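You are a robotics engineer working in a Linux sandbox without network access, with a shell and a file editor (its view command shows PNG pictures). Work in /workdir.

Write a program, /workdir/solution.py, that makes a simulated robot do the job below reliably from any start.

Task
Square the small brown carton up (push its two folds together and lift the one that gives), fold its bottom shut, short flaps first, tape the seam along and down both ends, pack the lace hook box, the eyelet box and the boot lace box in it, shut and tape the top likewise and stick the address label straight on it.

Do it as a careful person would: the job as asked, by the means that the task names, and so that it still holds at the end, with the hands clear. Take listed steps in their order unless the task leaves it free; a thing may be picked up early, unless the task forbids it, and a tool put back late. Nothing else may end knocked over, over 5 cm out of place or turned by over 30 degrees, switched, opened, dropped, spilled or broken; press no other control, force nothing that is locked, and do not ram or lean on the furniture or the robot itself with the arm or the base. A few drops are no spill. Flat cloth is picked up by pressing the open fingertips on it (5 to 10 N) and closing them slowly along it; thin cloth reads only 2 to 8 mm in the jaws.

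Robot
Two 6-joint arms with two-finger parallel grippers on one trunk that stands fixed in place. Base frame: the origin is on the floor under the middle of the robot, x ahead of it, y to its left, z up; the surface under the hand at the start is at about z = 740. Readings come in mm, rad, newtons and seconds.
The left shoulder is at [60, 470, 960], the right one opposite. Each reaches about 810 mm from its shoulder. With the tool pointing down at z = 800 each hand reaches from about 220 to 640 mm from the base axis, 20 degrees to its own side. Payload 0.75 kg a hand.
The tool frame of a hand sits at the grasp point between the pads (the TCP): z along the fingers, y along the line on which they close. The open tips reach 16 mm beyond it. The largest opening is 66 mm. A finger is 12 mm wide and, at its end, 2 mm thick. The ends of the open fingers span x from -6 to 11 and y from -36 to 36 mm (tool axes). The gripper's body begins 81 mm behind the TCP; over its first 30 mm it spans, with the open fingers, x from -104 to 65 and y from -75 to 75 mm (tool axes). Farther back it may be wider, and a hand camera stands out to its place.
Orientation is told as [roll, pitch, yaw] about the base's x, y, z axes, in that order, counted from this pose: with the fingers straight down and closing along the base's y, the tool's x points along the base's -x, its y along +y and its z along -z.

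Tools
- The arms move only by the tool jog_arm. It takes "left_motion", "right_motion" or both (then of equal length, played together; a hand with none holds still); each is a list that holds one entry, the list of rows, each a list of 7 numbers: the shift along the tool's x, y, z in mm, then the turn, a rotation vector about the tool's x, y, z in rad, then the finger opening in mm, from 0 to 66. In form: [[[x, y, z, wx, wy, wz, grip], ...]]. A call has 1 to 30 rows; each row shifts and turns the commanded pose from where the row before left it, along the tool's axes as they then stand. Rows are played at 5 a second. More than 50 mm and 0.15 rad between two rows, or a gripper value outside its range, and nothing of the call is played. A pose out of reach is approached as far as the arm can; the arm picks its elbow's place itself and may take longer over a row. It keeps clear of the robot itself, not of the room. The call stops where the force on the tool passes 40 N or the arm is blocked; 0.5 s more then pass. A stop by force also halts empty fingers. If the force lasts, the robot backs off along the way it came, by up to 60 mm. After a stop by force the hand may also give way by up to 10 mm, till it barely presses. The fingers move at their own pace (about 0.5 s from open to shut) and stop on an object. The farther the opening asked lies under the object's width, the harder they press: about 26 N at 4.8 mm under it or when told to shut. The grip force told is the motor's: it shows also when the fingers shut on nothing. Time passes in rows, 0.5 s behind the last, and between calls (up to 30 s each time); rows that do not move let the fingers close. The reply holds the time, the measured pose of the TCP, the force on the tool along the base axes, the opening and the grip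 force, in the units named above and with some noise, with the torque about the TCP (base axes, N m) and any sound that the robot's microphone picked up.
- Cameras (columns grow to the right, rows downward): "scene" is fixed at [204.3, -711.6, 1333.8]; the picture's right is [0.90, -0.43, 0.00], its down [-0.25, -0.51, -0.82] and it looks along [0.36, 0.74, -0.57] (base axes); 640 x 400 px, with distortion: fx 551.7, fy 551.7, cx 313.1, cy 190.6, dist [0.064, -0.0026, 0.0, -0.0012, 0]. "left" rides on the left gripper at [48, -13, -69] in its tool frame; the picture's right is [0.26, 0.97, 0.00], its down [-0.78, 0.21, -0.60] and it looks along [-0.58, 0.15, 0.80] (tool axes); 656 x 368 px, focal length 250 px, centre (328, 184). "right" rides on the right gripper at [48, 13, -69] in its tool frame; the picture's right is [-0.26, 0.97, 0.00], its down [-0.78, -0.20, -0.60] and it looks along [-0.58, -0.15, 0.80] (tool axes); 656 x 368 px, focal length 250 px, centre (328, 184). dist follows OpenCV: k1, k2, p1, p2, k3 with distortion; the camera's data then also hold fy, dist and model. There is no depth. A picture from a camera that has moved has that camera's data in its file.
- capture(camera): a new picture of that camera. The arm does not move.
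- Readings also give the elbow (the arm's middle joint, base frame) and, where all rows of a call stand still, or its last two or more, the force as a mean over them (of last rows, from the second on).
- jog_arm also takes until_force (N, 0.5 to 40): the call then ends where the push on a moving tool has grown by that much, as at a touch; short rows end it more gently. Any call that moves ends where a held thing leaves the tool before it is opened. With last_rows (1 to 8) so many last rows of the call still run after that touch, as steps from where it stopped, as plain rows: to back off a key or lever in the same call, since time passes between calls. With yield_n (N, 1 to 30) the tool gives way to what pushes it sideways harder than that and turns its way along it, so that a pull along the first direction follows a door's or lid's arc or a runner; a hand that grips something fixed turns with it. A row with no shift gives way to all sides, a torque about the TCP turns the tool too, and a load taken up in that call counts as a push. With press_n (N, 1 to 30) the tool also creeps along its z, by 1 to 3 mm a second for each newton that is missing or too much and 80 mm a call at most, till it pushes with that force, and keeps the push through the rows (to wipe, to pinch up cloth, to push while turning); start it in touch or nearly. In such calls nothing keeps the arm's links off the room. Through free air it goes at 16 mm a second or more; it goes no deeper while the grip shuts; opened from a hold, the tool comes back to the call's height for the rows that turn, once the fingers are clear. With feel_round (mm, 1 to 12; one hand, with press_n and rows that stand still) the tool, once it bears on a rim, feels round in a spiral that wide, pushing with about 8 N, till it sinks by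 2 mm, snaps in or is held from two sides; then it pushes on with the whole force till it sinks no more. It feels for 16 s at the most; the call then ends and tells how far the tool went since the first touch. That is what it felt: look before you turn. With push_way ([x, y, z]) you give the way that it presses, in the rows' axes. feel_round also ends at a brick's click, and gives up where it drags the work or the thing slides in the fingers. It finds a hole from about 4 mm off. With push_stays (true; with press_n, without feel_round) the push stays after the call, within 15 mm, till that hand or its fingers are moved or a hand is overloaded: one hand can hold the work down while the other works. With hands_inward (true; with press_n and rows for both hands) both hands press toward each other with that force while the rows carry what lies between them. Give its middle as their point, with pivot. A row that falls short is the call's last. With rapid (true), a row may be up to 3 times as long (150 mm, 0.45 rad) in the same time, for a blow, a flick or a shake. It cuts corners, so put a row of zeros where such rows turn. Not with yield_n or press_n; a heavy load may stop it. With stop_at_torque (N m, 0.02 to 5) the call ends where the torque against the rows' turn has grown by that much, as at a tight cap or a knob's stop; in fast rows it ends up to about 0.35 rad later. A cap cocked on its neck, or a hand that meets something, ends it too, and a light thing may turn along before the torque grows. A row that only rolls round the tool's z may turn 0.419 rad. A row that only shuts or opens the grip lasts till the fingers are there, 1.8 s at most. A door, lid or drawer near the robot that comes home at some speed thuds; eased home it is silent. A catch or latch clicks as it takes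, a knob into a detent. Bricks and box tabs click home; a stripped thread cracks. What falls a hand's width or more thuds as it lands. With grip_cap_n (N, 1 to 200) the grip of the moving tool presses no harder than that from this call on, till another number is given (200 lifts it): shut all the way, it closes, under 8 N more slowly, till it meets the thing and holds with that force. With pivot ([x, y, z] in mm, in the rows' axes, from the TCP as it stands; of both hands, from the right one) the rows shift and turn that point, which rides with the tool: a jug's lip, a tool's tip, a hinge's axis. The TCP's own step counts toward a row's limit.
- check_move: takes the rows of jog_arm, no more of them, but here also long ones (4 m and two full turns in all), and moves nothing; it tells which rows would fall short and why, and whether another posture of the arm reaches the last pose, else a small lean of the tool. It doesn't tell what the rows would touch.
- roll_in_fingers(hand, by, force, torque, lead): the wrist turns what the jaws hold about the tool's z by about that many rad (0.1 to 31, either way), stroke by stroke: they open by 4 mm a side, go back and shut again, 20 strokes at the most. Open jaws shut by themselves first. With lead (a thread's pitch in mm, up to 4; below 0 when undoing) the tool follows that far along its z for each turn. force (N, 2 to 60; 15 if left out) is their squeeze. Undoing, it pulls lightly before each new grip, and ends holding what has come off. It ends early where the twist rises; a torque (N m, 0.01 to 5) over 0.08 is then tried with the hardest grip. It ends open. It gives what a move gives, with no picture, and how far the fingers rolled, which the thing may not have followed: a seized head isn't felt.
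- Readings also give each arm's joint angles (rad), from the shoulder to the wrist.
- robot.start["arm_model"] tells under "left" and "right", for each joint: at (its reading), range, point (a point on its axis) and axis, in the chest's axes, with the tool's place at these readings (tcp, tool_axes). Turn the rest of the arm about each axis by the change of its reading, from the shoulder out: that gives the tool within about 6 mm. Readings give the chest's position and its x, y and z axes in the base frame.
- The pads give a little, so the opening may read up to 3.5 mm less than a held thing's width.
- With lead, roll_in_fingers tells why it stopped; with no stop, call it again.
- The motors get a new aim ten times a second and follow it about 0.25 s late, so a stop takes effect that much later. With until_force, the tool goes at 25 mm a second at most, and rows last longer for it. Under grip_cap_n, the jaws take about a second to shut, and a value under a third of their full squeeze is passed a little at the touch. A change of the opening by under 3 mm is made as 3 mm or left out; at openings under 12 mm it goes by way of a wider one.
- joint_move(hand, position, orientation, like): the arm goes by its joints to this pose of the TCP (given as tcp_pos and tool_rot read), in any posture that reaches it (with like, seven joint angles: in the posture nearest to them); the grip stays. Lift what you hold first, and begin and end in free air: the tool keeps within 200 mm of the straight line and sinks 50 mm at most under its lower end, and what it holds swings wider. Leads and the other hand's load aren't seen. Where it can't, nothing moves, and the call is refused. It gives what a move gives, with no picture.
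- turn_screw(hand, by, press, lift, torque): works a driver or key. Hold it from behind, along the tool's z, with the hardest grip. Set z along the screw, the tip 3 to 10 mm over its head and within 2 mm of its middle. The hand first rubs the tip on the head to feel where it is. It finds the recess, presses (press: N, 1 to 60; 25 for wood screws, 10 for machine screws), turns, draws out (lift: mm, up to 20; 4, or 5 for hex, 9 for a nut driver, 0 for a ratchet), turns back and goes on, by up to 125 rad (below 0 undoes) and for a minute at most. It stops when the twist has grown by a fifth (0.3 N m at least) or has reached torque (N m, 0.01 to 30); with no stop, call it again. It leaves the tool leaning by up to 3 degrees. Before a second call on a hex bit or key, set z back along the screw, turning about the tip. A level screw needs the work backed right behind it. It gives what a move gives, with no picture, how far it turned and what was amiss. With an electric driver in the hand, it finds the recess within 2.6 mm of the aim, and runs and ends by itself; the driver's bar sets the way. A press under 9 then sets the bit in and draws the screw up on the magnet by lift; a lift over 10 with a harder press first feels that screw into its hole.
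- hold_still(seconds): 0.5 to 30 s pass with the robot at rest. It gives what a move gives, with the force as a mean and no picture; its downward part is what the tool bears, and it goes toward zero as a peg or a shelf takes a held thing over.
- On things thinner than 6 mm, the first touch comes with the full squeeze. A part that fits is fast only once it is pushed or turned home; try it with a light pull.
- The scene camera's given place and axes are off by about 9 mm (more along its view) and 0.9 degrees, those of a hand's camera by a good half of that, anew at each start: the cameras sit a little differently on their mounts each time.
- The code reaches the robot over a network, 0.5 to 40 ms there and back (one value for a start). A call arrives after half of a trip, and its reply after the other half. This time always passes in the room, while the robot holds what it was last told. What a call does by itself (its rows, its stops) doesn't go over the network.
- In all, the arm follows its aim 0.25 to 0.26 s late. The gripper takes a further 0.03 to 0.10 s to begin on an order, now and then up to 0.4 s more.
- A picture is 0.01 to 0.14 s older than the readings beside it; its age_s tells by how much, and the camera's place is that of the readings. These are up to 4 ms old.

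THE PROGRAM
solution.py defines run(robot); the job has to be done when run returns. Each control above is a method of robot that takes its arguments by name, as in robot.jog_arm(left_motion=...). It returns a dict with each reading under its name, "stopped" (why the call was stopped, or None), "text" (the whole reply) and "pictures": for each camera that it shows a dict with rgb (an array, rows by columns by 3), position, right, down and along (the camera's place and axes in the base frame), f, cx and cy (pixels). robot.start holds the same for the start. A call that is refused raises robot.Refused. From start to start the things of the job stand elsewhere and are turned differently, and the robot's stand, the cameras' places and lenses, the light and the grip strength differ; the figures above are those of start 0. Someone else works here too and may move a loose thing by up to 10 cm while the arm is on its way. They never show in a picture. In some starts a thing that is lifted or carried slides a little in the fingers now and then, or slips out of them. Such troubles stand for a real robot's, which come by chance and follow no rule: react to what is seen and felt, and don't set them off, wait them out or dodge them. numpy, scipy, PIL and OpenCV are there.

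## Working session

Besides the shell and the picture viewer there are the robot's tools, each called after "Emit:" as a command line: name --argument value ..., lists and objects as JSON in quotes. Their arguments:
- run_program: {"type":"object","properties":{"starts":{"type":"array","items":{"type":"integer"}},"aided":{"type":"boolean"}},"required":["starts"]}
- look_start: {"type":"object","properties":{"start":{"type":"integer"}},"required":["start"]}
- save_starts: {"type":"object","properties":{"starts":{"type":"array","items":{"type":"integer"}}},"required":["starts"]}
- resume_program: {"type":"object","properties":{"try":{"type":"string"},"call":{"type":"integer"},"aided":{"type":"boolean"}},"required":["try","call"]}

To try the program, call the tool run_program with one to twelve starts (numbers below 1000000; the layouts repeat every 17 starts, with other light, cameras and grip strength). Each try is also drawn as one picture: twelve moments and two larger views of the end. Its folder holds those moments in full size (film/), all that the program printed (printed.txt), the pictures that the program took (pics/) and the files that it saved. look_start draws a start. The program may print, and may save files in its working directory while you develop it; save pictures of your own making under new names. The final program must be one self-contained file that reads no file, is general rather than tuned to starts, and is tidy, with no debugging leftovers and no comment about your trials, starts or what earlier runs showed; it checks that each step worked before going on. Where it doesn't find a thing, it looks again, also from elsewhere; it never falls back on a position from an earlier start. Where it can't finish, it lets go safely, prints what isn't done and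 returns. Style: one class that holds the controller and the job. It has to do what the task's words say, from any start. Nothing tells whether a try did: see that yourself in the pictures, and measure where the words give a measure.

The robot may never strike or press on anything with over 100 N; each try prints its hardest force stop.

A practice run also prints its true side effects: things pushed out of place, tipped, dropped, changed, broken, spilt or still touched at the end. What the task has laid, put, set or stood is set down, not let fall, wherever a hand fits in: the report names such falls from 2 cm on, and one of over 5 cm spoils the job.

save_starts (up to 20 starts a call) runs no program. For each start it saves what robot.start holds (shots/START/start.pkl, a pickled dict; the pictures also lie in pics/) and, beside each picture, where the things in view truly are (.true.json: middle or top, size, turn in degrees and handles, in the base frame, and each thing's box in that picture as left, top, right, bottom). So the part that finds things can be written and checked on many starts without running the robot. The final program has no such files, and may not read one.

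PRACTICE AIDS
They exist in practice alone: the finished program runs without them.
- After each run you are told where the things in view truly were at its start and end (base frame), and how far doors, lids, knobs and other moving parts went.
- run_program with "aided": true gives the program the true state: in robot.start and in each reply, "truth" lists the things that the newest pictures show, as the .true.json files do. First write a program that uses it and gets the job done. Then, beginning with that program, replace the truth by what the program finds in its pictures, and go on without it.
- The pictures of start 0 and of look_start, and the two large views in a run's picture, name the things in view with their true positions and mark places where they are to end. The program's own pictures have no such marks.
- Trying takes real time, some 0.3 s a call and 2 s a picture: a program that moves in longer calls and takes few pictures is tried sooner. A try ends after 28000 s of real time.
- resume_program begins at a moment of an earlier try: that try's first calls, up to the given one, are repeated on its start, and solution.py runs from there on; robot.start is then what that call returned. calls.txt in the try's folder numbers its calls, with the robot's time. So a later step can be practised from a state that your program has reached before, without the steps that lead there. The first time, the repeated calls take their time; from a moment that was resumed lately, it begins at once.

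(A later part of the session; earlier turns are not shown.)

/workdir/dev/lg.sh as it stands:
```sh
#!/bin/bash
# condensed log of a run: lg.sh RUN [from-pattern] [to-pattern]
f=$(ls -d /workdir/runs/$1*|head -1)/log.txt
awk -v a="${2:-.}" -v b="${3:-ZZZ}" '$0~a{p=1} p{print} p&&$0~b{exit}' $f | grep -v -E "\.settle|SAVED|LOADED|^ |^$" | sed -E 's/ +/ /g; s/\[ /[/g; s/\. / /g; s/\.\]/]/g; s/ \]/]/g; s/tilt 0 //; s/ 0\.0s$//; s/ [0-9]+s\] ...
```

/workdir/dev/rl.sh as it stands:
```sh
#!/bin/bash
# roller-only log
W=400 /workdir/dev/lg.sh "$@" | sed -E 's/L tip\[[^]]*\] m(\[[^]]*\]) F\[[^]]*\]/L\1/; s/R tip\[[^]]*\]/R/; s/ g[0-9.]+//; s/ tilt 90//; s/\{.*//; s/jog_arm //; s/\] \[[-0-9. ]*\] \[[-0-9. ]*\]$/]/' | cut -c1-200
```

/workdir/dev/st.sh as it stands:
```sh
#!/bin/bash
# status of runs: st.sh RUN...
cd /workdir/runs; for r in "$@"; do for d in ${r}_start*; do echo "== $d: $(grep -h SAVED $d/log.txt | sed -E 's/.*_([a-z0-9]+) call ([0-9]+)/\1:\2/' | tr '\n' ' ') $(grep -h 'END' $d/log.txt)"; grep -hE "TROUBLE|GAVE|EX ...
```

Emit:
run_program --starts '[8,11,1,12]' --aided true

```text
start 8: the program ran to its end; ended at 1294 s after 663 calls; force stops 2, the hardest at 49 N; side effects: none; picture: runs/085_start8/film.png
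truly, at the start (base frame, mm): small brown carton middle [395.0, -104.0, 742.0], turned -88.0 degrees; lace hook box middle [332.0, 330.0, 766.0], turned -94.0 degrees; small brown carton inside top [350.0, -105.0, 813.0], turned -88.0 degrees; eyelet box middle [327.0, 243.0, 765.0], turned -94.0 degrees; boot lace box middle [322.0, 160.0, 764.0], turned -94.0 degrees; address label middle [477.0, 167.0, 815.0], turned -108.0 degrees; goods board middle [327.0, 245.0, 744.0], turned -94.0 degrees; small brown carton left bottom flap middle [311.0, -77.0, 748.0], turned to 0.0 degrees (shut 90.0, open 0.0); small brown carton front bottom flap middle [308.0, -107.0, 742.0], turned to 0.0 degrees (shut 90.0, open 0.0); small brown carton left wall middle [394.0, -74.0, 748.0], turned to 2.0 degrees (shut 90.0, open 0.0); label feeder middle [502.0, 159.0, 777.0], turned -108.0 degrees; small brown carton back bottom flap middle [313.0, -247.0, 751.0], turned to 0.0 degrees (shut 90.0, open 0.0); small brown carton back wall middle [399.0, -244.0, 751.0], turned to 178.0 degrees (shut 90.0, open 0.0); small brown carton left top flap middle [476.0, -71.0, 748.0], turned to 0.0 degrees (shut 90.0, open 0.0); small brown carton front top flap middle [481.0, -101.0, 742.0], turned to 0.0 degrees (shut 90.0, open 0.0); small brown carton right bottom flap middle [318.0, -277.0, 744.0], turned to -0.0 degrees (shut 90.0, open 0.0)
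truly, at the end (base frame, mm): small brown carton middle [337.0, -123.0, 861.0], turned -149.0 degrees; lace hook box middle [332.0, 330.0, 766.0], turned -94.0 degrees; small brown carton inside top [373.0, -185.0, 906.0], turned -149.0 degrees; eyelet box middle [327.0, 243.0, 765.0], turned -94.0 degrees; boot lace box middle [322.0, 160.0, 764.0], turned -94.0 degrees; address label middle [477.0, 167.0, 815.0], turned -108.0 degrees; red tape gun middle [411.0, -503.0, 769.0], turned -20.0 degrees; edge fence middle [543.0, 602.0, 769.0], turned -180.0 degrees; small brown carton right wall middle [283.0, -239.0, 861.0], turned to 87.4 degrees (shut 90.0, open 0.0); small brown carton right bottom flap middle [314.0, -222.0, 906.0], turned to 93.2 degrees (shut 90.0, open 0.0); striker plate middle [543.0, 664.0, 765.0], turned -180.0 degrees; goods board middle [327.0, 245.0, 744.0], turned -94.0 degrees; plate board middle [543.0, 668.0, 750.0], turned -90.0 degrees
truly, parts that move: small brown carton left bottom flap turns from 90 (shut) to 0 (open) degrees: 0 at the start, 0 to 151.3 on the way, 91.7 at the end; small brown carton front bottom flap turns from 90 (shut) to 0 (open) degrees: 0 at the start, -1.5 to 90.4 on the way, 90.4 at the end; small brown carton left wall turns from 90 (shut) to 0 (open) degrees: 2 at the start, 2 to 135 on the way, 87.4 at the end; small brown carton back bottom flap turns from 90 (shut) to 0 (open) degrees: 0 at the start, -19.2 to 90.5 on the way, 90.3 at the end; small brown carton back wall turns from 90 (shut) to 0 (open) degrees: 178 at the start, 45 to 178 on the way, 92.6 at the end; small brown carton left top flap turns from 90 (shut) to 0 (open) degrees: 0 at the start, 0 to 0 on the way, -0 at the end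; small brown carton front top flap turns from 90 (shut) to 0 (open) degrees: 0 at the start, 0 to 3.9 on the way, 0.5 at the end; small brown carton right bottom flap turns from 90 (shut) to 0 (open) degrees: -0 at the start, -0 to 153.9 on the way, 93.2 at the end
Trouble in square: the move was stopped (stopped in row 4 (right hand): the force on the tool passed its limit at 49 N (the readings are from after the stop); the commanded pose is now the measured one).
Trouble in tape1: the tape tore on the way.
Trouble in tape1: the tape did not stick.
Trouble in tape1: the tape does not cover the seam and both ends.
Trouble in tape1: the move was stopped (stopped in row 3 (right hand): the force on the tool passed its limit at 40 N (the readings are from after the stop); the commanded pose is now the measured one).

start 11: the program ran to its end; ended at 517 s after 258 calls; force stops 3, the hardest at 51 N; side effects: none; picture: runs/085_start11/film.png
truly, at the start (base frame, mm): small brown carton middle [418.0, -100.0, 742.0], turned -90.0 degrees; lace hook box middle [369.0, 117.0, 766.0], turned 87.0 degrees; small brown carton inside top [373.0, -100.0, 813.0], turned -90.0 degrees; eyelet box middle [374.0, 204.0, 765.0], turned 86.0 degrees; boot lace box middle [379.0, 288.0, 764.0], turned 86.0 degrees; address label middle [522.0, 220.0, 815.0], turned -90.0 degrees; label feeder middle [548.0, 220.0, 777.0], turned -90.0 degrees; goods board middle [374.0, 202.0, 744.0], turned 87.0 degrees; small brown carton left bottom flap middle [336.0, -70.0, 748.0], turned to 0.0 degrees (shut 90.0, open 0.0); small brown carton front bottom flap middle [332.0, -100.0, 742.0], turned to 0.0 degrees (shut 90.0, open 0.0); small brown carton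 left wall middle [418.0, -70.0, 748.0], turned to 2.0 degrees (shut 90.0, open 0.0); small brown carton back bottom flap middle [332.0, -240.0, 751.0], turned to 0.0 degrees (shut 90.0, open 0.0); small brown carton right bottom flap middle [336.0, -270.0, 744.0], turned to -0.0 degrees (shut 90.0, open 0.0); small brown carton back wall middle [418.0, -240.0, 751.0], turned to 178.0 degrees (shut 90.0, open 0.0); small brown carton left top flap middle [500.0, -70.0, 748.0], turned to 0.0 degrees (shut 90.0, open 0.0); small brown carton front top flap middle [504.0, -100.0, 742.0], turned to 0.0 degrees (shut 90.0, open 0.0)
truly, at the end (base frame, mm): lace hook box middle [369.0, 117.0, 766.0], turned 87.0 degrees; small brown carton inside top [356.0, -74.0, 813.0], turned -100.0 degrees; eyelet box middle [374.0, 204.0, 765.0], turned 86.0 degrees; boot lace box middle [379.0, 288.0, 764.0], turned 86.0 degrees; address label middle [522.0, 220.0, 815.0], turned -90.0 degrees; orange t-shirt middle [456.0, -798.0, 784.0], its own corners (two of the hem, then the upper outer ends) [[550.0, -789.0, 744.0], [446.0, -817.0, 742.0], [537.0, -669.0, 752.0], [525.0, -857.0, 741.0]], the middle of its top edge [346.0, -765.0, 744.0], 12% lying open; edge fence middle [543.0, 652.0, 769.0], turned -180.0 degrees; red tape gun middle [448.0, -430.0, 769.0], turned 0.0 degrees
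truly, parts that move: small brown carton left bottom flap turns from 90 (shut) to 0 (open) degrees: 0 at the start, 0 to 0 on the way, 0 at the end; small brown carton front bottom flap turns from 90 (shut) to 0 (open) degrees: 0 at the start, 0 to 0.1 on the way, 0.1 at the end; small brown carton left wall turns from 90 (shut) to 0 (open) degrees: 2 at the start, 2 to 2 on the way, 2 at the end; small brown carton back bottom flap turns from 90 (shut) to 0 (open) degrees: 0 at the start, 0 to 0 on the way, 0 at the end; small brown carton right bottom flap turns from 90 (shut) to 0 (open) degrees: -0 at the start, -0 to -0 on the way, -0 at the end; small brown carton back wall turns from 90 (shut) to 0 (open) degrees: 178 at the start, 178 to 178 on the way, 178 at the end; small brown carton left top flap turns from 90 (shut) to 0 (open) degrees: 0 at the start, 0 to 0 on the way, 0 at the end; small brown carton front top flap turns from 90 (shut) to 0 (open) degrees: 0 at the start, 0 to 0.1 on the way, 0.1 at the end
Trouble in square: there is no room for the right hand.
Trouble in square: the move was stopped (stopped in row 4 (right hand): the force on the tool passed its limit at 49 N (the readings are from after the stop); the commanded pose is now the measured one).
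Trouble in square: the move was stopped (stopped in row 4 (right hand): the force on the tool passed its limit at 48 N (the readings are from after the stop); the commanded pose is now the measured one).
Trouble in square: the move was stopped (stopped in row 4 (right hand): the force on the tool passed its limit at 51 N (the readings are from after the stop); the commanded pose is now the measured one).

start 1: the program ran to its end; ended at 1790 s after 997 calls; force stops 0; side effects: none; picture: runs/085_start1/film.png
truly, at the start (base frame, mm): small brown carton middle [367.0, -154.0, 742.0], turned -81.0 degrees; lace hook box middle [353.0, 270.0, 766.0], turned -95.0 degrees; small brown carton inside top [322.0, -161.0, 813.0], turned -81.0 degrees; eyelet box middle [346.0, 183.0, 765.0], turned -95.0 degrees; boot lace box middle [338.0, 99.0, 764.0], turned -95.0 degrees; address label middle [506.0, 170.0, 815.0], turned -81.0 degrees; goods board middle [346.0, 185.0, 744.0], turned -95.0 degrees; label feeder middle [531.0, 174.0, 777.0], turned -81.0 degrees; small brown carton left bottom flap middle [280.0, -137.0, 748.0], turned to 0.0 degrees (shut 90.0, open 0.0); small brown carton front bottom flap middle [281.0, -167.0, 742.0], turned to 0.0 degrees (shut 90.0, open 0.0); small brown carton left wall middle [362.0, -124.0, 748.0], turned to 2.0 degrees (shut 90.0, open 0.0); small brown carton back bottom flap middle [302.0, -306.0, 751.0], turned to 0.0 degrees (shut 90.0, open 0.0); small brown carton back wall middle [388.0, -292.0, 751.0], turned to 178.0 degrees (shut 90.0, open 0.0); small brown carton left top flap middle [443.0, -112.0, 748.0], turned to 0.0 degrees (shut 90.0, open 0.0); small brown carton front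 top flap middle [452.0, -141.0, 742.0], turned to 0.0 degrees (shut 90.0, open 0.0); small brown carton back top flap middle [473.0, -279.0, 751.0], turned to 0.0 degrees (shut 90.0, open 0.0)
truly, at the end (base frame, mm): small brown carton middle [310.0, -141.0, 792.0], turned 54.0 degrees; address label middle [506.0, 170.0, 815.0], turned -81.0 degrees; small brown carton left top flap middle [330.0, -235.0, 838.0], turned to 92.3 degrees (shut 90.0, open 0.0); red tape gun middle [488.0, -485.0, 769.0], turned 13.0 degrees; small brown carton back top flap middle [399.0, -201.0, 843.0], turned to 90.5 degrees (shut 90.0, open 0.0); small brown carton left wall middle [310.0, -264.0, 792.0], turned to 88.6 degrees (shut 90.0, open 0.0); small brown carton back wall middle [428.0, -222.0, 792.0], turned to 91.4 degrees (shut 90.0, open 0.0); small brown carton front top flap middle [339.0, -161.0, 843.0], turned to 90.4 degrees (shut 90.0, open 0.0); small brown carton right top flap middle [408.0, -128.0, 837.0], turned to 93.5 degrees (shut 90.0, open 0.0)
truly, parts that move: small brown carton left bottom flap turns from 90 (shut) to 0 (open) degrees: 0 at the start, 0 to 148.6 on the way, 89.7 at the end; small brown carton front bottom flap turns from 90 (shut) to 0 (open) degrees: 0 at the start, -2.5 to 90.5 on the way, 90 at the end; small brown carton left wall turns from 90 (shut) to 0 (open) degrees: 2 at the start, 2 to 134.8 on the way, 88.6 at the end; small brown carton back bottom flap turns from 90 (shut) to 0 (open) degrees: 0 at the start, -17.5 to 90.5 on the way, 90 at the end; small brown carton back wall turns from 90 (shut) to 0 (open) degrees: 178 at the start, 45.2 to 178 on the way, 91.4 at the end; small brown carton left top flap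 turns from 90 (shut) to 0 (open) degrees: 0 at the start, 0 to 151.3 on the way, 92.3 at the end; small brown carton front top flap turns from 90 (shut) to 0 (open) degrees: 0 at the start, -0.8 to 90.5 on the way, 90.4 at the end; small brown carton back top flap turns from 90 (shut) to 0 (open) degrees: 0 at the start, -2.1 to 90.5 on the way, 90.5 at the end
Trouble in short: a short flap still stands.
Trouble in pack2: the fingers missed the boot lace box.
Trouble in tape2: a long flap catches on a short one.
Trouble in tape2: the tape does not cover the seam and both ends.
Trouble in tape2: the tape does not cover the seam and both ends.
Trouble in tape2: the tape did not stick.

start 12: the program ran to its end; ended at 583 s after 289 calls; force stops 3, the hardest at 51 N; side effects: none; picture: runs/085_start12/film.png
truly, at the start (base frame, mm): small brown carton middle [468.0, -200.0, 742.0], turned -90.0 degrees; lace hook box middle [393.0, 220.0, 766.0], turned -90.0 degrees; small brown carton inside top [423.0, -200.0, 813.0], turned -90.0 degrees; eyelet box middle [393.0, 133.0, 765.0], turned -90.0 degrees; boot lace box middle [393.0, 49.0, 764.0], turned -90.0 degrees; address label middle [572.0, 120.0, 815.0], turned -90.0 degrees; goods board middle [393.0, 135.0, 744.0], turned -90.0 degrees; small brown carton left bottom flap middle [386.0, -170.0, 748.0], turned to 0.0 degrees (shut 90.0, open 0.0); small brown carton front bottom flap middle [382.0, -200.0, 742.0], turned to 0.0 degrees (shut 90.0, open 0.0); small brown carton back bottom flap middle [382.0, -340.0, 751.0], turned to 0.0 degrees (shut 90.0, open 0.0); small brown carton left wall middle [468.0, -170.0, 748.0], turned to 2.0 degrees (shut 90.0, open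 0.0); label feeder middle [598.0, 120.0, 777.0], turned -90.0 degrees; small brown carton right bottom flap middle [386.0, -370.0, 744.0], turned to -0.0 degrees (shut 90.0, open 0.0); small brown carton back wall middle [468.0, -340.0, 751.0], turned to 178.0 degrees (shut 90.0, open 0.0); small brown carton right wall middle [468.0, -370.0, 744.0], turned to 2.0 degrees (shut 90.0, open 0.0); small brown carton left top flap middle [551.0, -170.0, 748.0], turned to 0.0 degrees (shut 90.0, open 0.0)
truly, at the end (base frame, mm): small brown carton middle [329.0, -64.0, 766.0], turned -70.0 degrees; lace hook box middle [393.0, 220.0, 766.0], turned -90.0 degrees; small brown carton inside top [293.0, -96.0, 836.0], turned -70.0 degrees; eyelet box middle [393.0, 133.0, 765.0], turned -90.0 degrees; boot lace box middle [395.0, 48.0, 764.0], turned -89.0 degrees; address label middle [572.0, 120.0, 815.0], turned -90.0 degrees; small brown carton left top flap middle [397.0, -9.0, 808.0], turned to 0.0 degrees (shut 90.0, open 0.0); label feeder middle [598.0, 120.0, 777.0], turned -90.0 degrees; red tape gun middle [498.0, -529.0, 769.0], turned 0.0 degrees; goods board middle [393.0, 135.0, 744.0], turned -90.0 degrees; small brown carton left wall middle [319.0, -38.0, 808.0], turned to 25.2 degrees (shut 90.0, open 0.0); small brown carton front top flap middle [410.0, -34.0, 767.0], turned to 1.3 degrees (shut 90.0, open 0.0); small brown carton left bottom flap middle [242.0, -67.0, 807.0], turned to 1.1 degrees (shut 90.0, open 0.0); small brown carton back bottom flap middle [296.0, -224.0, 797.0], turned to -0.0 degrees (shut 90.0, open 0.0); small brown carton back wall middle [377.0, -194.0, 797.0], turned to 154.8 degrees (shut 90.0, open 0.0); small brown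 carton right bottom flap middle [309.0, -249.0, 756.0], turned to 1.2 degrees (shut 90.0, open 0.0)
truly, parts that move: small brown carton left bottom flap turns from 90 (shut) to 0 (open) degrees: 0 at the start, 0 to 13.2 on the way, 1.1 at the end; small brown carton front bottom flap turns from 90 (shut) to 0 (open) degrees: 0 at the start, 0 to 0.6 on the way, 0.4 at the end; small brown carton back bottom flap turns from 90 (shut) to 0 (open) degrees: 0 at the start, 0 to 0 on the way, -0 at the end; small brown carton left wall turns from 90 (shut) to 0 (open) degrees: 2 at the start, 2 to 80.2 on the way, 25.2 at the end; small brown carton right bottom flap turns from 90 (shut) to 0 (open) degrees: -0 at the start, -0 to 1.2 on the way, 1.2 at the end; small brown carton back wall turns from 90 (shut) to 0 (open) degrees: 178 at the start, 99.8 to 178 on the way, 154.8 at the end; small brown carton right wall turns from 90 (shut) to 0 (open) degrees: 2 at the start, 2 to 80.2 on the way, 25.2 at the end; small brown carton left top flap turns from 90 (shut) to 0 (open) degrees: 0 at the start, 0 to 0 on the way, 0 at the end
Trouble in square: the move was stopped (stopped in row 1 (right hand): the force on the tool passed its limit at 42 N (the readings are from after the stop); the commanded pose is now the measured one).
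Trouble in square: the move was stopped (stopped in row 1 (right hand): the force on the tool passed its limit at 42 N (the readings are from after the stop); the commanded pose is now the measured one).
Trouble in square: the move was stopped (stopped in row 6 (right hand): the force on the tool passed its limit at 51 N (the readings are from after the stop); the commanded pose is now the measured one).
Trouble in square: there is no room for the left hand.
```

```bash
cd /workdir && dev/st.sh 085 086 087 088 2>/dev/null
```

```text
== 085_start1: survey:101 square:143 stand:171 short:224 crease1:271 shift1:301 tape1:396 turn:424 shift2:448 pack0:498 pack1:541 pack2:628 crease2:669  [997 1790s] END real 2604
[187 398s] TROUBLE short a short flap still stands @start_short_flaps
[236 496s]   !! jog_arm ['stopped in row 1 (right hand): the held thing left the tool'] [-0.8 -1.3 -2.7] [-4.4 -5.2  0.3]
[555 1026s] TROUBLE pack2 the fingers missed the boot lace box @pack>pass_on>pick
[655 1197s]   !! jog_arm ['stopped in row 4 (right hand): the held thing left the tool'] [ 0.8 -0.4  1.2] [2.8 2.3 0.3]
[682 1260s] TROUBLE tape2 a long flap catches on a short one @shut_and_tape>shut_long_flaps
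[793 1452s] TROUBLE tape2 the tape does not cover the seam and both ends @shut_and_tape
[890 1610s] TROUBLE tape2 the tape does not cover the seam and both ends @shut_and_tape
[961 1721s] TROUBLE tape2 the tape did not stick @shut_and_tape>start_tape
== 085_start11: survey:99  [258 517s] END real 753
[123 253s] TROUBLE square there is no room for the right hand @square_up>prepare
[162 328s]   !! jog_arm ['stopped in row 4 (right hand): the force on the tool passed its limit at 49 N '] [ 14.7 -10.   -6.4] [-4.4 -0.7  5.1]
[162 328s] TROUBLE square the move was stopped (stopped in row 4 (right hand): the force on the tool passed its limit at 49 N ) @square_up>open_carton>move
[198 398s]   !! jog_arm ['stopped in row 4 (right hand): the force on the tool passed its limit at 48 N '] [ 13.3 -10.4  -7.5] [-5.1 -1.7  5.5]
[198 398s] TROUBLE square the move was stopped (stopped in row 4 (right hand): the force on the tool passed its limit at 48 N ) @square_up>open_carton>move
[234 467s]   !! jog_arm ['stopped in row 4 (right hand): the force on the tool passed its limit at 51 N '] [ 13.4 -10.6  -7. ] [-7.4 -4.6 13.8]
[234 467s] TROUBLE square the move was stopped (stopped in row 4 (right hand): the force on the tool passed its limit at 51 N ) @square_up>open_carton>move
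[258 517s] GAVE UP square
== 085_start12: survey:97  [289 583s] END real 863
[127 270s]   !! jog_arm ['stopped in row 1 (right hand): the force on the tool passed its limit at 42 N '] [ 3.  -4.8 -0.6] [0.2 0.3 5.6]
[127 270s] TROUBLE square the move was stopped (stopped in row 1 (right hand): the force on the tool passed its limit at 42 N ) @square_up>open_carton>settle
[155 322s]   !! jog_arm ['stopped in row 1 (right hand): the force on the tool passed its limit at 42 N '] [ 3.9 -8.1 -1. ] [-0.5 -0.4  4.9]
[155 322s] TROUBLE square the move was stopped (stopped in row 1 (right hand): the force on the tool passed its limit at 42 N ) @square_up>open_carton>settle
[181 372s]   !! jog_arm ['stopped in row 6 (right hand): the force on the tool passed its limit at 51 N '] [  6.6 -13.9  -8.8] [-5.7  1.9  4.5]
[181 372s] TROUBLE square the move was stopped (stopped in row 6 (right hand): the force on the tool passed its limit at 51 N ) @square_up>open_carton>move
[244 510s] TROUBLE square there is no room for the left hand @square_up>reach_for>prepare
[289 583s] GAVE UP square
== 085_start8: survey:117 square:188 stand:211 short:229 crease1:272 shift1:299  [663 1294s] END real 2174
[125 256s]   !! jog_arm ['stopped in row 4 (right hand): the force on the tool passed its limit at 49 N '] [ 8.3 -9.8 -7.6] [ 0.8 -2.1  8. ]
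[125 256s] TROUBLE square the move was stopped (stopped in row 4 (right hand): the force on the tool passed its limit at 49 N ) @square_up>open_carton>move
[239 514s]   !! jog_arm ['stopped in row 1 (right hand): the held thing left the tool'] [3.6 1.1 3.5] [-5.3 -7.2 -2. ]
[258 568s]   !! jog_arm ['stopped in row 2 (right hand): the held thing left the tool'] [-1.5  0.9 -3.4] [-0.4  0.3  1.3]
[367 771s] TROUBLE tape1 the tape tore on the way @shut_and_tape>finish_tape
[446 910s] TROUBLE tape1 the tape did not stick @shut_and_tape>start_tape
[556 1110s] TROUBLE tape1 the tape does not cover the seam and both ends @shut_and_tape
[631 1240s]   !! joint_move ['stopped (right hand): the held thing left the tool'] [ 3.7 -8.5  3. ] [ 1.1 -3.5 -9.4]
== 086_start*:  
== 087_start*:  
== 088_start*:  
```

```bash
cd /workdir && W=200 dev/lg.sh 085_start8 "calibrate" "===== stand" | grep -v "measure \(lace\|eye\|boot\|board\|label\|tape\)" | cut -c1-215 | head -44
```

```text
[88] calibrate 0.94 [390.3 -103.9 -88.2 2] TRUE [395 -104 742] -88.0 W 2.0 {} {left: array([-1.2, -0.4, 0.4, 3.1, 1.2, 2]), right: array([0.8, 0.1, 0.1, -2 , 0.6, -1.3])} {scene: array([-5.9, 3.9, 0.4
[117] ===== square
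[117] choose left (0, 54, 90) room 13 [44 30 96 -134 -35 12]
[121] measure carton [41] from [390.3 -103.9 -88.2 2] to [385.3 -102.2 -88 -18] sup 0.88 sh 1.00 TRUE [395 -104 742] -88.0 W 2.0 {}
[121] choose right (90,) room 37 [8 20 122 39 42 -24]
[124] measure carton [42, 43] from [385.3 -102.2 -88 -18] to [393 -103.5 -86.7 -18] sup 0.63 sh 1.00 TRUE [395 -104 742] -88.0 W 2.0 {}
[125] !! jog_arm [stopped in row 4 (right hand): the force on the tool passed its limit at 49 N (the readings are from after the stop); the commanded pose is now the measured one] [8.3 -9.8 -7.6] [0.8
[125] .open_carton:1092 L tip[384.8 18.6 770.2] m[0 0 0] F[8 -10 -8] R tip[401.5 -331.6 747.6] m[0 0 0] F[1 -2 8] w39.3 g0.0 TRUE [395 -104 742] -88.0 W 2.0 {}
[125] TROUBLE square the move was stopped (stopped in row 4 (right hand): the force on the tool passed its limit at 49 N (the readings are from after the stop); the commanded pose is now the measured 
[126] .fingers:469 R tip[401.2 -327 750.2] m[-0.3 4.6 2.5] F[4 3 -0] w50.2 g0.1 
[136] .fingers:469 R tip[187.7 -602.7 1034.1] m[-1.1 -0.1 -2] F[5 -4 2] 
[147] measure carton [44, 45, 46] from [393 -103.5 -86.7 -18] to [390.8 -105 -88.1 -18] sup 0.81 sh 0.99 TRUE [395 -104 742] -88.0 W 2.0 {}
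[147] ===== square
[147] choose left (0, 54, 90) room 14 [44 30 96 -135 -35 12]
[152] measure carton [47] from [390.8 -105 -88.1 -18] to [389.1 -103.1 -87.7 1.6] sup 0.94 sh 1.00 TRUE [395 -104 742] -88.0 W 2.0 {}
[152] choose right (90,) room 38 [6 13 119 33 51 -18]
[155] measure carton [48, 49] from [389.1 -103.1 -87.7 1.6] to [389.7 -104.5 -87.6 1.5] sup 0.93 sh 0.99 TRUE [395 -104 742] -88.0 W 2.0 {}
[156] .open_carton:1092 L tip[384.3 7.9 752.9] m[-0.7 0.4 -0.6] F[-7 9 5] R tip[398.9 -337.3 762.9] m[-0.7 0.8 -1.1] F[1 -1 6] 
[159] .open_carton:1094 L tip[383.6 6.9 740.6] m[-1.4 1.5 -0.9] F[-12 16 15] 
[160] .open_carton:1095 L tip[388 -1.5 740.9] m[2.6 1.1 1.3] F[-9 13 8] 
[161] .break_open:1054 R tip[398.7 -340 747.4] m[-0.9 -2.9 -1.1] F[-3 -2 16] 
[162] .break_open:1056 R tip[398.9 -337.2 756.8] m[-0.6 -2.1 -0.1] F[7 1 -9] 
[166] .break_open:1060 L tip[388.5 -4.9 740.7] m[3.1 -2.3 1.1] F[3 3 12] R tip[398.2 -325.2 756.6] m[-1 1.9 -0.3] F[-6 -5 5] w40.6 g0.9 
[167] .break_open:1060 L tip[388.6 -5.3 740.9] m[3.2 -2.7 1.3] F[-0 15 8] R tip[399.7 -323.4 757.1] m[0.7 0.3 0.2] F[-4 -18 6] w43.2 g7.4 
[168] .break_open:1060 L tip[388.7 -5.3 740.8] m[3.3 -2.7 1.2] F[-2 16 9] R tip[401.5 -317.5 794.4] m[2.7 0.1 2.3] F[0 -16 -6] w43.2 g6.4 TRUE [396 -104 742] -88.0 W 17.4 {}
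[169] .break_open:1060 L tip[388.7 -5.2 740.7] m[3.3 -2.6 1.1] F[-0 8 10] R tip[401.3 -298.5 833.6] m[3.4 -0.3 1.8] F[0 -9 -6] w41.7 g3.0 TRUE [396 -104 742] -88.0 W 35.6 {}
[170] .open_carton:1097 L tip[388.8 -4.8 740.7] m[3.4 -2.2 1] F[-5 8 8] R tip[401.4 -298 833.2] m[3.8 -7.8 0.4] F[-3 -8 -0] w41.7 g2.7 TRUE [396 -104 742] -87.0 W 35.6 {}
[171] .open_carton:1098 R tip[395.6 -198.5 890.7] m[2.1 -3.1 -0.9] F[-10 -6 1] w40.6 g0.3 TRUE [396 -105 743] -88.0 tilt 1 W 85.7 {}
[172] .open_carton:1099 R tip[396.7 -197.9 890.4] m[3.1 -1.5 4.8] F[-2 -8 16] TRUE [396 -105 743] -88.0 tilt 1 W 86.0 {}
[173] .open_carton:1101 L tip[383 2.5 751.3] m[-2.3 0.4 -2.6] F[9 -10 -8] TRUE [396 -105 742] -88.0 W 86.1 {}
[175] .open_carton:1103 R tip[390.6 -84.5 852.8] m[1.7 -1.2 -1.2] F[-9 -8 3] TRUE [395 -102 742] -88.0 W 134.8 {}
[176] .wait 0.0 40.5 0.0 TRUE [396 -99 742] -88.0 W 135.0 {}
[177] .open_carton:1105 R tip[394.4 -220.8 892.4] m[-0.3 1.2 -4.1] F[12 7 -4] TRUE [394 -105 742] -87.0 W 92.2 {}
[178] .open_carton:1107 R tip[396.1 -222.9 932.7] m[1.3 -0.9 -3.8] F[2 1 -8] 
[187] measure carton [50, 51] from [389.6 -101 -87.6 90] to [390.4 -104.1 -87.2 91.9] sup 0.92 sh 0.99 TRUE [394 -105 742] -87.0 W 92.2 {}
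[188] ===== stand
```

```bash
cd /workdir && W=230 dev/lg.sh 085_start11 "===== square" "TROUBLE square the move" | head -30; echo; W=230 dev/lg.sh 085_start12 "===== square" "TROUBLE square the move" | head -30
```

```text
[99] ===== square
[99] choose right (90, 86) room 91 [41 24 88 -3 65 43]
[101] measure carton [33] from [414.9 -102.4 -90.6 2] to [416.2 -103.3 -90.4 1.3] sup 0.91 sh 1.00 TRUE [418 -100 742] -90.0 W 2.0 {}
[102] .slide_flat:1042 R tip[414.4 -173.9 762.3] m[-1.2 -0.7 -0.2] F[2 2 4] TRUE [418 -100 742] -90.0 W 2.0 {}
[103] .slide_flat:1043 R tip[413.2 -174.6 751.4] m[-2.5 -1.3 0.9] F[-2 -1 20] 
[104] .slide_flat:1044 R tip[408.3 -161.3 751.7] m[1.8 -1.8 1.2] F[-3 -10 14] w65.3 g0.2 
[105] .slide_flat:1045 R tip[408 -161.1 751.9] m[1.5 -1.7 1.4] F[-2 -6 9] w65.3 g0.0 
[106] .slide_flat:1047 R tip[405.4 -159.9 790] m[-1.1 -0.4 -0.5] F[-1 -2 -8] 
[110] measure carton [34, 35] from [415 -90 -97 2] to [414.7 -90.4 -91.6 2.6] sup 0.99 sh 0.99 TRUE [418 -100 742] -90.0 W 2.0 {}
[110] choose right (90, 86) room 93 [42 25 86 -3 66 45]
[112] measure carton [36] from [414.7 -90.4 -91.6 2.6] to [417.5 -92.4 -91.2 -17.4] sup 0.81 sh 1.00 TRUE [418 -100 742] -90.0 W 2.0 {}
[113] .slide_flat:1042 R tip[414.1 -164.3 760.7] m[-2 -2 -1.8] F[-1 0 4] 
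[114] .slide_flat:1043 R tip[413.4 -165.3 751.5] m[-2.6 -2.9 1] F[-3 -2 19] w65.3 g0.1 
[115] .slide_flat:1044 R tip[405.6 -161.5 751.9] m[-0.8 -2 1.4] F[11 5 4] 
[116] .slide_flat:1045 R tip[405.5 -161.2 752.2] m[-0.9 -1.7 1.7] F[10 9 -4] 
[117] .slide_flat:1047 R tip[404.4 -159.5 790.2] m[-2.1 0 -0.3] F[-1 -2 -7] 
[121] measure carton [37, 38] from [415 -90 -97 2.6] to [411.3 -86.4 -92.7 2.6] sup 0.99 sh 0.99 TRUE [418 -100 742] -90.0 W 2.0 {}
[121] choose left (-15, 54, -90) room 15 [37 39 80 42 56 -4]
[123] measure carton [39] from [411.3 -86.4 -92.7 2.6] to [412.2 -83.2 -92.1 -17.4] sup 0.57 sh 1.00 TRUE [415 -82 742] -93.0 W 2.0 {}
[123] WHY [tape gun#11/s19@3/21, tape gun#11/s25@4/21]
[123] choose right (90,) room -3 [11 20 121 40 40 -18]
[123] TROUBLE square there is no room for the right hand @square_up>prepare
[124] .fingers:469 R tip[185.6 -603.4 1033.1] m[-3.3 -0.7 -3] F[3 -2 2] TRUE [415 -82 742] -93.0 W 2.0 {}
[129] .fingers:469 R tip[186.3 -604.1 1035.1] m[-2.5 -1.4 -1] F[4 -3 4] 
[140] measure carton [40, 41, 42] from [412.2 -83.2 -92.1 -17.4] to [411.8 -85.8 -92.9 -17.4] sup 0.78 sh 0.99 TRUE [415 -82 742] -93.0 W 2.0 {}
[140] ===== square
[140] choose right (90, 86) room 93 [43 25 86 -3 66 47]
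[142] measure carton [43] from [411.8 -85.8 -92.9 -17.4] to [413.8 -87.9 -92.3 -17.4] sup 0.81 sh 1.00 TRUE [415 -82 742] -93.0 W 2.0 {}
[143] .slide_flat:1042 R tip[409.7 -159.5 762.6] m[-1.3 -1.7 0.1] F[2 2 4] 
[144] .slide_flat:1043 R tip[408.7 -160 751.4] m[-2.3 -2.1 0.9] F[1 0 21] w65.2 g0.1 

[97] ===== square
[97] choose right (90, 86) room 35 [26 22 91 -2 63 27]
[99] measure carton [31] from [470.6 -201.7 -90 2] to [473.9 -202.4 -90.3 0.8] sup 0.96 sh 1.00 TRUE [468 -200 742] -90.0 W 2.0 {}
[100] .slide_flat:1042 R tip[472.2 -272.6 763.5] m[-1.4 -0.2 1] F[3 2 4] TRUE [468 -200 742] -90.0 W 2.0 {}
[101] .slide_flat:1043 R tip[468.7 -275.1 747.3] m[-4.9 -2.7 -3.2] F[-3 -2 14] 
[102] .slide_flat:1044 R tip[440.9 -267 747.5] m[-4.1 -2 -3] F[13 5 1] TRUE [447 -193 742] -89.0 W 2.0 {}
[103] .slide_flat:1045 R tip[440.1 -267.2 748.2] m[-4.9 -2.2 -2.3] F[-3 -2 -8] 
[104] .slide_flat:1047 R tip[445.5 -264.2 789.1] m[0.5 0.8 -1.4] F[-1 -1 -8] 
[108] measure carton [32, 33] from [445 -195 -90 2] to [448.8 -198.5 -88.5 -8] sup 0.77 sh 0.97 TRUE [447 -193 742] -89.0 W 2.0 {}
[108] choose right (90, 86) room 55 [28 19 95 -2 62 27]
[110] measure carton [34] from [448.8 -198.5 -88.5 -8] to [453.3 -197.2 -89.1 -8] sup 0.90 sh 1.00 TRUE [447 -193 742] -89.0 W 2.0 {}
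[111] .slide_flat:1042 R tip[453.3 -265.3 760.4] m[-1.1 1.9 -2.1] F[0 -0 4] 
[112] .slide_flat:1043 R tip[451.3 -267.1 747.1] m[-3.1 0 -3.4] F[-1 -2 14] 
[113] .slide_flat:1044 R tip[405.3 -235.9 747.9] m[-3.2 -1.4 -2.6] F[13 6 -1] TRUE [418 -171 742] -90.0 W 2.0 {}
[114] .slide_flat:1045 R tip[406.6 -234.6 750.3] m[-2 -0.2 -0.2] F[8 5 -6] 
[115] .slide_flat:1047 R tip[406 -233.3 789.4] m[-2.5 1.2 -1.1] F[-0 -1 -7] 
[119] measure carton [35, 36] from [400 -165 -83 -8] to [418.6 -177.2 -88.6 -8] sup 0.80 sh 0.97 TRUE [418 -171 742] -90.0 W 2.0 {}
[119] choose left (45, 54, 90) room 10 [58 39 80 -19 27 -61]
[121] measure carton [37] from [418.6 -177.2 -88.6 -8] to [422.3 -173.3 -88.4 -8] sup 0.79 sh 0.98 TRUE [418 -171 742] -90.0 W 2.0 {}
[121] choose right (90,) room 21 [-5 20 114 32 53 -27]
[124] measure carton [38, 39] from [422.3 -173.3 -88.4 -8] to [421.8 -172.4 -88.6 -8] sup 0.82 sh 0.98 TRUE [418 -171 742] -90.0 W 2.0 {}
[125] .open_carton:1092 L tip[419.2 -61.8 753.4] m[-1.3 -2 -0.1] F[-6 12 6] R tip[427.6 -405.2 744.1] m[0 -0.4 5.3] F[-6 -7 23] 
[127] !! jog_arm [stopped in row 1 (right hand): the force on the tool passed its limit at 42 N (the readings are from after the stop); the commanded pose is now the measured one] [3 -4.8 -0.6] [0.2 0.3 5.6]
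[127] TROUBLE square the move was stopped (stopped in row 1 (right hand): the force on the tool passed its limit at 42 N (the readings are from after the stop); the commanded pose is now the measured one) @square_up>open_carton>se
```

```bash
cd /workdir && W=210 dev/lg.sh 085_start12 "^.17[0-9] " "TROUBLE square there" | grep -v "fingers\|choose" | head -34
```

```text
[174] measure carton [46, 47, 48] from [421.6 -172.6 -88.6 -8] to [419 -176.3 -89.1 -8] sup 0.83 sh 0.98 TRUE [418 -171 742] -90.0 W 2.0 {}
[174] ===== square
[177] measure carton [49] from [419 -176.3 -89.1 -8] to [421.2 -173.4 -88.9 1.2] sup 0.89 sh 0.97 TRUE [418 -171 742] -90.0 W 2.0 {}
[180] measure carton [50, 51] from [421.2 -173.4 -88.9 1.2] to [421.6 -172.9 -88.7 -18.8] sup 0.83 sh 0.98 TRUE [418 -171 742] -90.0 W 2.0 {}
[181] !! jog_arm [stopped in row 6 (right hand): the force on the tool passed its limit at 51 N (the readings are from after the stop); the commanded pose is now the measured one] [6.6 -13.9 -8.8] [-5.7 1.9 4.5
[181] .open_carton:1092 L tip[418.7 -54.3 753.5] m[0 0 0] F[7 -14 -9] R tip[426.6 -401.9 743.8] m[0 0 0] F[-6 2 4] w39.4 g0.1 
[181] TROUBLE square the move was stopped (stopped in row 6 (right hand): the force on the tool passed its limit at 51 N (the readings are from after the stop); the commanded pose is now the measured one) @squa
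[200] measure carton [52, 53, 54] from [421.6 -172.9 -88.7 -18.8] to [418.7 -175.7 -89.1 -18.8] sup 0.82 sh 0.98 TRUE [418 -171 742] -90.0 W 2.0 {}
[200] ===== square
[202] measure carton [55] from [418.7 -175.7 -89.1 -18.8] to [423.3 -176.1 -89 -18.8] sup 0.86 sh 1.00 TRUE [418 -171 742] -90.0 W 2.0 {}
[203] .slide_flat:1042 R tip[423.6 -247.1 762.5] m[-1 -1 0] F[4 2 4] 
[204] .slide_flat:1043 R tip[421 -248.9 747.6] m[-3.5 -2.8 -2.9] F[-0 0 17] 
[205] .slide_flat:1044 R tip[405.3 -236.3 748] m[-3.2 -1.8 -2.5] F[12 3 0] 
[206] .slide_flat:1045 R tip[404.8 -235 748.7] m[-3.7 -0.5 -1.8] F[5 2 -6] 
[207] .slide_flat:1047 R tip[406.9 -233 789.6] m[-1.7 1.5 -0.9] F[-2 -1 -7] 
[211] measure carton [56, 57] from [400 -165 -83 -18.8] to [402.3 -164.9 -87.8 -0] sup 0.80 sh 0.98 TRUE [418 -171 742] -90.0 W 2.0 {}
[213] measure carton [58] from [402.3 -164.9 -87.8 -0] to [406.3 -160.5 -87.6 -0] sup 0.80 sh 0.98 TRUE [402 -158 742] -89.0 W 2.0 {}
[216] measure carton [59, 60] from [406.3 -160.5 -87.6 -0] to [405.8 -160.1 -87.9 -0] sup 0.84 sh 0.98 TRUE [402 -158 742] -89.0 W 2.0 {}
[217] .open_carton:1092 L tip[402.8 -47.7 755.9] m[-0.4 -0.1 2.5] F[-5 11 6] R tip[412.9 -394.9 759.4] m[-1.4 -1.1 -0.5] F[4 -1 4] TRUE [402 -158 742] -89.0 W 2.0 {}
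[219] .open_carton:1094 L tip[402.2 -49.8 740.8] m[-1.1 -0.2 -0.7] F[-8 17 14] 
[220] .open_carton:1095 L tip[404.5 -58 741] m[0.9 -0.5 1.2] F[-5 16 9] TRUE [402 -160 742] -89.0 W 2.0 {}
[221] .break_open:1054 R tip[411.5 -392.9 744.5] m[-2.7 -0.1 -3.9] F[2 -3 12] 
[222] .break_open:1056 R tip[410.9 -390 752.1] m[-3.3 0.8 -1.9] F[2 -0 -8] TRUE [402 -161 742] -89.0 W 2.0 {}
[226] .break_open:1060 L tip[404.6 -59.1 741] m[1 -1.5 1.3] F[-1 7 10] R tip[415.6 -382.4 753.4] m[1.8 0.4 -0.7] F[-3 -4 3] w40.7 g2.5 
[227] .break_open:1060 L tip[404.9 -59.5 740.9] m[1.3 -2 1.2] F[-7 31 12] R tip[415.3 -381.9 753.5] m[1.5 0 -0.5] F[2 -17 2] w42.4 g8.2 
[228] .break_open:1060 L tip[405.3 -59.9 741] m[1.7 -2.4 1.2] F[-5 25 11] R tip[413.7 -375.9 792.9] m[0.1 -0.1 3.7] F[-3 -18 -3] w42.1 g7.0 TRUE [401 -162 742] -90.0 W 18.4 {}
[229] .break_open:1060 L tip[405.8 -60.2 741] m[2.2 -2.7 1.2] F[-3 13 9] R tip[416.2 -356.2 833] m[3.3 0.3 4.1] F[-1 -8 -4] w40.9 g2.9 TRUE [403 -163 742] -89.0 W 37.2 {}
[230] .open_carton:1097 L tip[405.8 -60.1 740.9] m[2.2 -2.6 1.1] F[2 -1 6] R tip[416.6 -354.9 834.2] m[3.9 -6.4 1.4] F[-2 -6 -5] w40.7 g2.3 TRUE [403 -163 742] -89.0 W 38.1 {}
[231] .open_carton:1098 R tip[421.1 -276.4 889] m[11.9 -22.8 -2.5] F[-6 -20 0] w42.2 g7.4 TRUE [407 -164 745] -87.0 tilt 2 W 75.9 {leftB: 9}
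[232] .open_carton:1099 R tip[423 -272.5 885.5] m[13.7 -17.8 -0.1] F[12 -13 9] w41.6 g5.0 TRUE [407 -163 743] -87.0 tilt 1 W 78.6 {leftB: 12}
[233] .open_carton:1101 L tip[395.6 -49.7 743.2] m[-4.6 4.6 -10.9] F[6 -10 -12] TRUE [396 -154 742] -85.0 W 80.2 {leftB: 13}
[235] .open_carton:1103 R tip[405 -140.5 851.3] m[-0.2 0.9 -2.6] F[-11 -7 1] TRUE [329 -64 766] -70.0 tilt 14 W 25.2 {}
[236] .wait 0.0 40.0 0.1 TRUE [329 -64 766] -70.0 tilt 14 W 25.2 {}
[237] .open_carton:1105 R tip[410.8 -278.6 897.6] m[0.6 1.6 1.2] F[12 4 -2] 
```

```bash
cd /workdir && W=190 dev/lg.sh 085_start8 "===== tape1" "TROUBLE" | grep -E "measure|choose|gun" | head -8;  dev/rl.sh 085_start8 "^.33[0-9] " "TROUBLE" | sed -E 's/ axle\[[^]]*\]//; s/ F\[[^]]*\]//; s/\.[a-z_]*:[0-9]*//' | cut -c1-150 | head -44
```

```text
[303] measure tape gun [67, 68] from [475.8 -509.9 5.9 769] to [476.3 -510.2 6.9 769] sup 0.87 sh 0.97 TRUE [476.0, -513.0, 769.0] 5.0 tilt 0
[303] choose right 180 room 60 [8 23 79 40 98 64]
[304] choose left 0 room 50 [73 22 83 -29 28 37]
[319] measure carton [69, 70] from [368.3 -182.1 33.4 86.4 90 90 90 90] to [366.3 -179.8 33.3 86.5 90 90 90 90] sup 0.91 sh 0.98 TRUE [369.4 -179.8 861] -147.0 tilt 90 W 87.4 {leftB: 92, fro
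[319] choose right (35,) room 11 [-30 9 157 -45 -44 12]
[323] measure tape gun [71] from [476.3 -510.2 6.9 769] to [472.7 -511.6 5.5 769] sup 0.47 sh 0.88 TRUE [476.0, -513.0, 769.0] 5.0 tilt 0
[324] .fetch_gun:1343 L tip[323.1 -218.3 918.8] m[2.4 0.3 3.7] F[1 -1 24] R tip[397.9 -537.5 763.9] m[0 -1.1 0.1] F[-4 0 9] w54.6 g0.2 TRUE [369.4 -179.8 861] -147.0 tilt 90 W 87.4 {leftB: 9
[325] .fetch_gun:1345 L tip[323.2 -218.3 918.9] m[2.4 0.4 3.8] F[2 -0 24] R tip[416.1 -535.3 752.8] m[0.3 -0.6 -1] F[-6 1 7] w54.6 g0.1 
[332]  L[2.6 0.8 4] R m[1.8 0.8 3.4] w21.8 ROLLER[129.5 3.8 -43.8] turned[0.9 0.8 -0.1] TRUE [369.4 -179.8 861] -147.0 W 87.4 
[336]  L[2.7 0.9 4] R m[2.7 1.1 1.2] w21.8 ROLLER[116.7 1.3 -47.1] turned[-0.9 0.6 -0.6] 
[337]  L[2.9 0.7 4.1] R m[4.5 2.4 4.5] w21.8 ROLLER[116 4.5 -43.1] turned[1.8 0.7 -0.6] 
[338]  L[2.9 0.7 4.1] R m[6.4 3.2 8.1] w21.8 ROLLER[116 1.2 -38.3] turned[-2.1 0.8 -0.3] 
[339]  L[2.9 0.7 4.1] R m[7.5 3.5 8.7] w21.8 ROLLER[116.6 0.9 -37.5] turned[-1 0.6 0.5] 
[340]  L[2.9 0.7 4.1] R m[7.9 3.9 9.4] w21.8 ROLLER[116.6 0.9 -36.5] turned[-0.7 0.5 1] 
[341]  L[2.9 0.7 4.1] R m[9.1 4 8.7] w21.9 ROLLER[118.6 0.6 -36.8] turned[-1.3 0.7 2.2] 
[342]  L[2.9 0.7 4.1] R m[8.8 4 8.5] w22.1 ROLLER[116.6 3.7 -35.6] turned[0.6 0.9 2.5] 
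[343]  L[2.9 0.7 4.1] R m[9.2 4.1 9.4] w22.3 ROLLER[117.3 3.4 -34.8] turned[1.4 0.8 3.5] 
[344]  L[2.9 0.7 4.1] R m[10.7 5.1 8.6] w22.3 ROLLER[117.3 3.4 -34.8] turned[1.4 0.8 3.7] 
[345] !! [heard: rip]
[345]  L[2.9 0.7 4.1] R m[9.2 4.9 8.8] w22.4 ROLLER[116.9 4.3 -33.9] turned[1.2 0.9 4.9] 
[346] !! [heard: rip]
[346]  L[2.7 0.9 4.1] R m[8.1 5.3 9.7] w22.8 ROLLER[112.5 4.9 0.3] turned[1.1 0.7 4.9] 
[347]  L[2.7 0.9 4.1] R m[0.8 0.6 2] w21.8 ROLLER[122.7 5 -8.6] turned[0.7 0.8 0.6] 
[348]  L[2.7 0.9 4.1] R m[2.7 1.3 2.9] w21.8 ROLLER[124.9 4.8 20.5] turned[2 0.8 0.6] 
[349]  L[2.8 0.9 4.1] R m[2.6 1.2 4.4] w21.8 ROLLER[88.1 4.1 21.5] turned[-0 0.9 0.5] 
[350] !! [heard: rip]
[350]  L[2.9 0.9 3.9] R m[-0.2 -3.3 1] w21.8 ROLLER[80.8 1.7 10.3] turned[0.9 0.7 -0.1] 
[351]  L[-2.4 2.7 -4.8] R m[0 -3.5 1.2] w21.8 ROLLER[81.9 1.9 10.4] turned[1.3 0.7 0.3] TRUE [370.4 -179.8 861] -147.0 W 87.4 
[352]  L[-0.6 -0.6 -1.5] R m[0.2 -3.9 1.2] w21.8 ROLLER[81.9 1.9 10.4] turned[1.3 0.8 0.2] 
[353]  L[-1.9 0.2 -0.2] R m[-0.1 -3.9 1.1] w21.8 ROLLER[82.7 1.7 10.4] turned[0.8 0.9 0.5] TRUE [370.4 -179.8 861] -147.0 W 87.4 
[354]  L[-0.3 0.8 -0] R m[-0.1 -4.1 1.2] w21.8 ROLLER[83.2 2.1 10.4] turned[1 0.6 0.5] TRUE [370.4 -180.8 861] -147.0 W 87.4 
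[355]  L[1.4 0.8 3.9] R m[-0.1 -4.2 1.1] w21.8 ROLLER[82 1.5 10.4] turned[1.7 0.5 0.2] 
[356] !! [heard: rip, rip, rip]
[356]  L[0.9 0.5 3.8] R m[-1.9 -6.2 -3.2] w21.9 ROLLER[-17.4 -2.1 10] turned[0.5 -0.1 1.8] 
[357] !! [heard: rip, rip]
[357]  L[1 0.5 3.6] R m[-4.2 -6.2 -6.5] w22.3 ROLLER[-84.3 -0.3 9.7] turned[-0.5 0.3 2.9] 
[358]  L[1 0.4 3.7] R m[1.3 1.3 5] w21.8 ROLLER[-87.6 2.3 19] turned[-0.3 0.1 0] 
[359]  L[0.9 0.4 3.7] R m[2.6 1.9 6.9] w21.8 ROLLER[-114.5 2.3 18.1] turned[0.4 -0.1 -0.2] 
[360]  L[0.9 0.4 3.7] R m[2.5 1.6 7] w21.8 ROLLER[-116.6 0.5 -16.4] turned[0.6 -0.4 -0.6] 
[361]  L[0.8 0.4 3.7] R m[9.7 5.4 15.9] w22.8 ROLLER[-116.8 3.7 -22.9] turned[-1 1.1 -5.4] 
[362] !! [heard: snap, rip]
[362]  L[0.8 0.4 3.7] R m[9.2 8.3 17.3] w23.0 ROLLER[-116 4.5 -55.2] turned[-0.8 0.7 -5.8] 
[363] !! [heard: snap]
[363]  L[0.7 0.3 3.7] R m[12 7.2 15.9] w23.1 ROLLER[-119.5 2.1 -55.1] turned[0.9 0.4 -6.6] 
[364]  L[0.7 0.3 3.7] R m[6.3 2.3 9.7] w23.1 ROLLER[-148.6 2 -59] turned[1.6 0.3 -6.8] 
[365]  L[0.7 0.3 3.7] R m[3.4 0.4 6.2] w23.1 ROLLER[-151.6 3.2 31.9] turned[1.2 0.4 -6.7] 
[366]  L[1.3 1.1 -1.7] ROLLER[-152.7 2.8 31.7] turned[1.4 0.5 -6.8] TRUE [370.4 -180.8 861] -147.0 W 87.4 
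[367] TROUBLE tape1 the tape tore on the way @shut_and_tape>finish_tape
```

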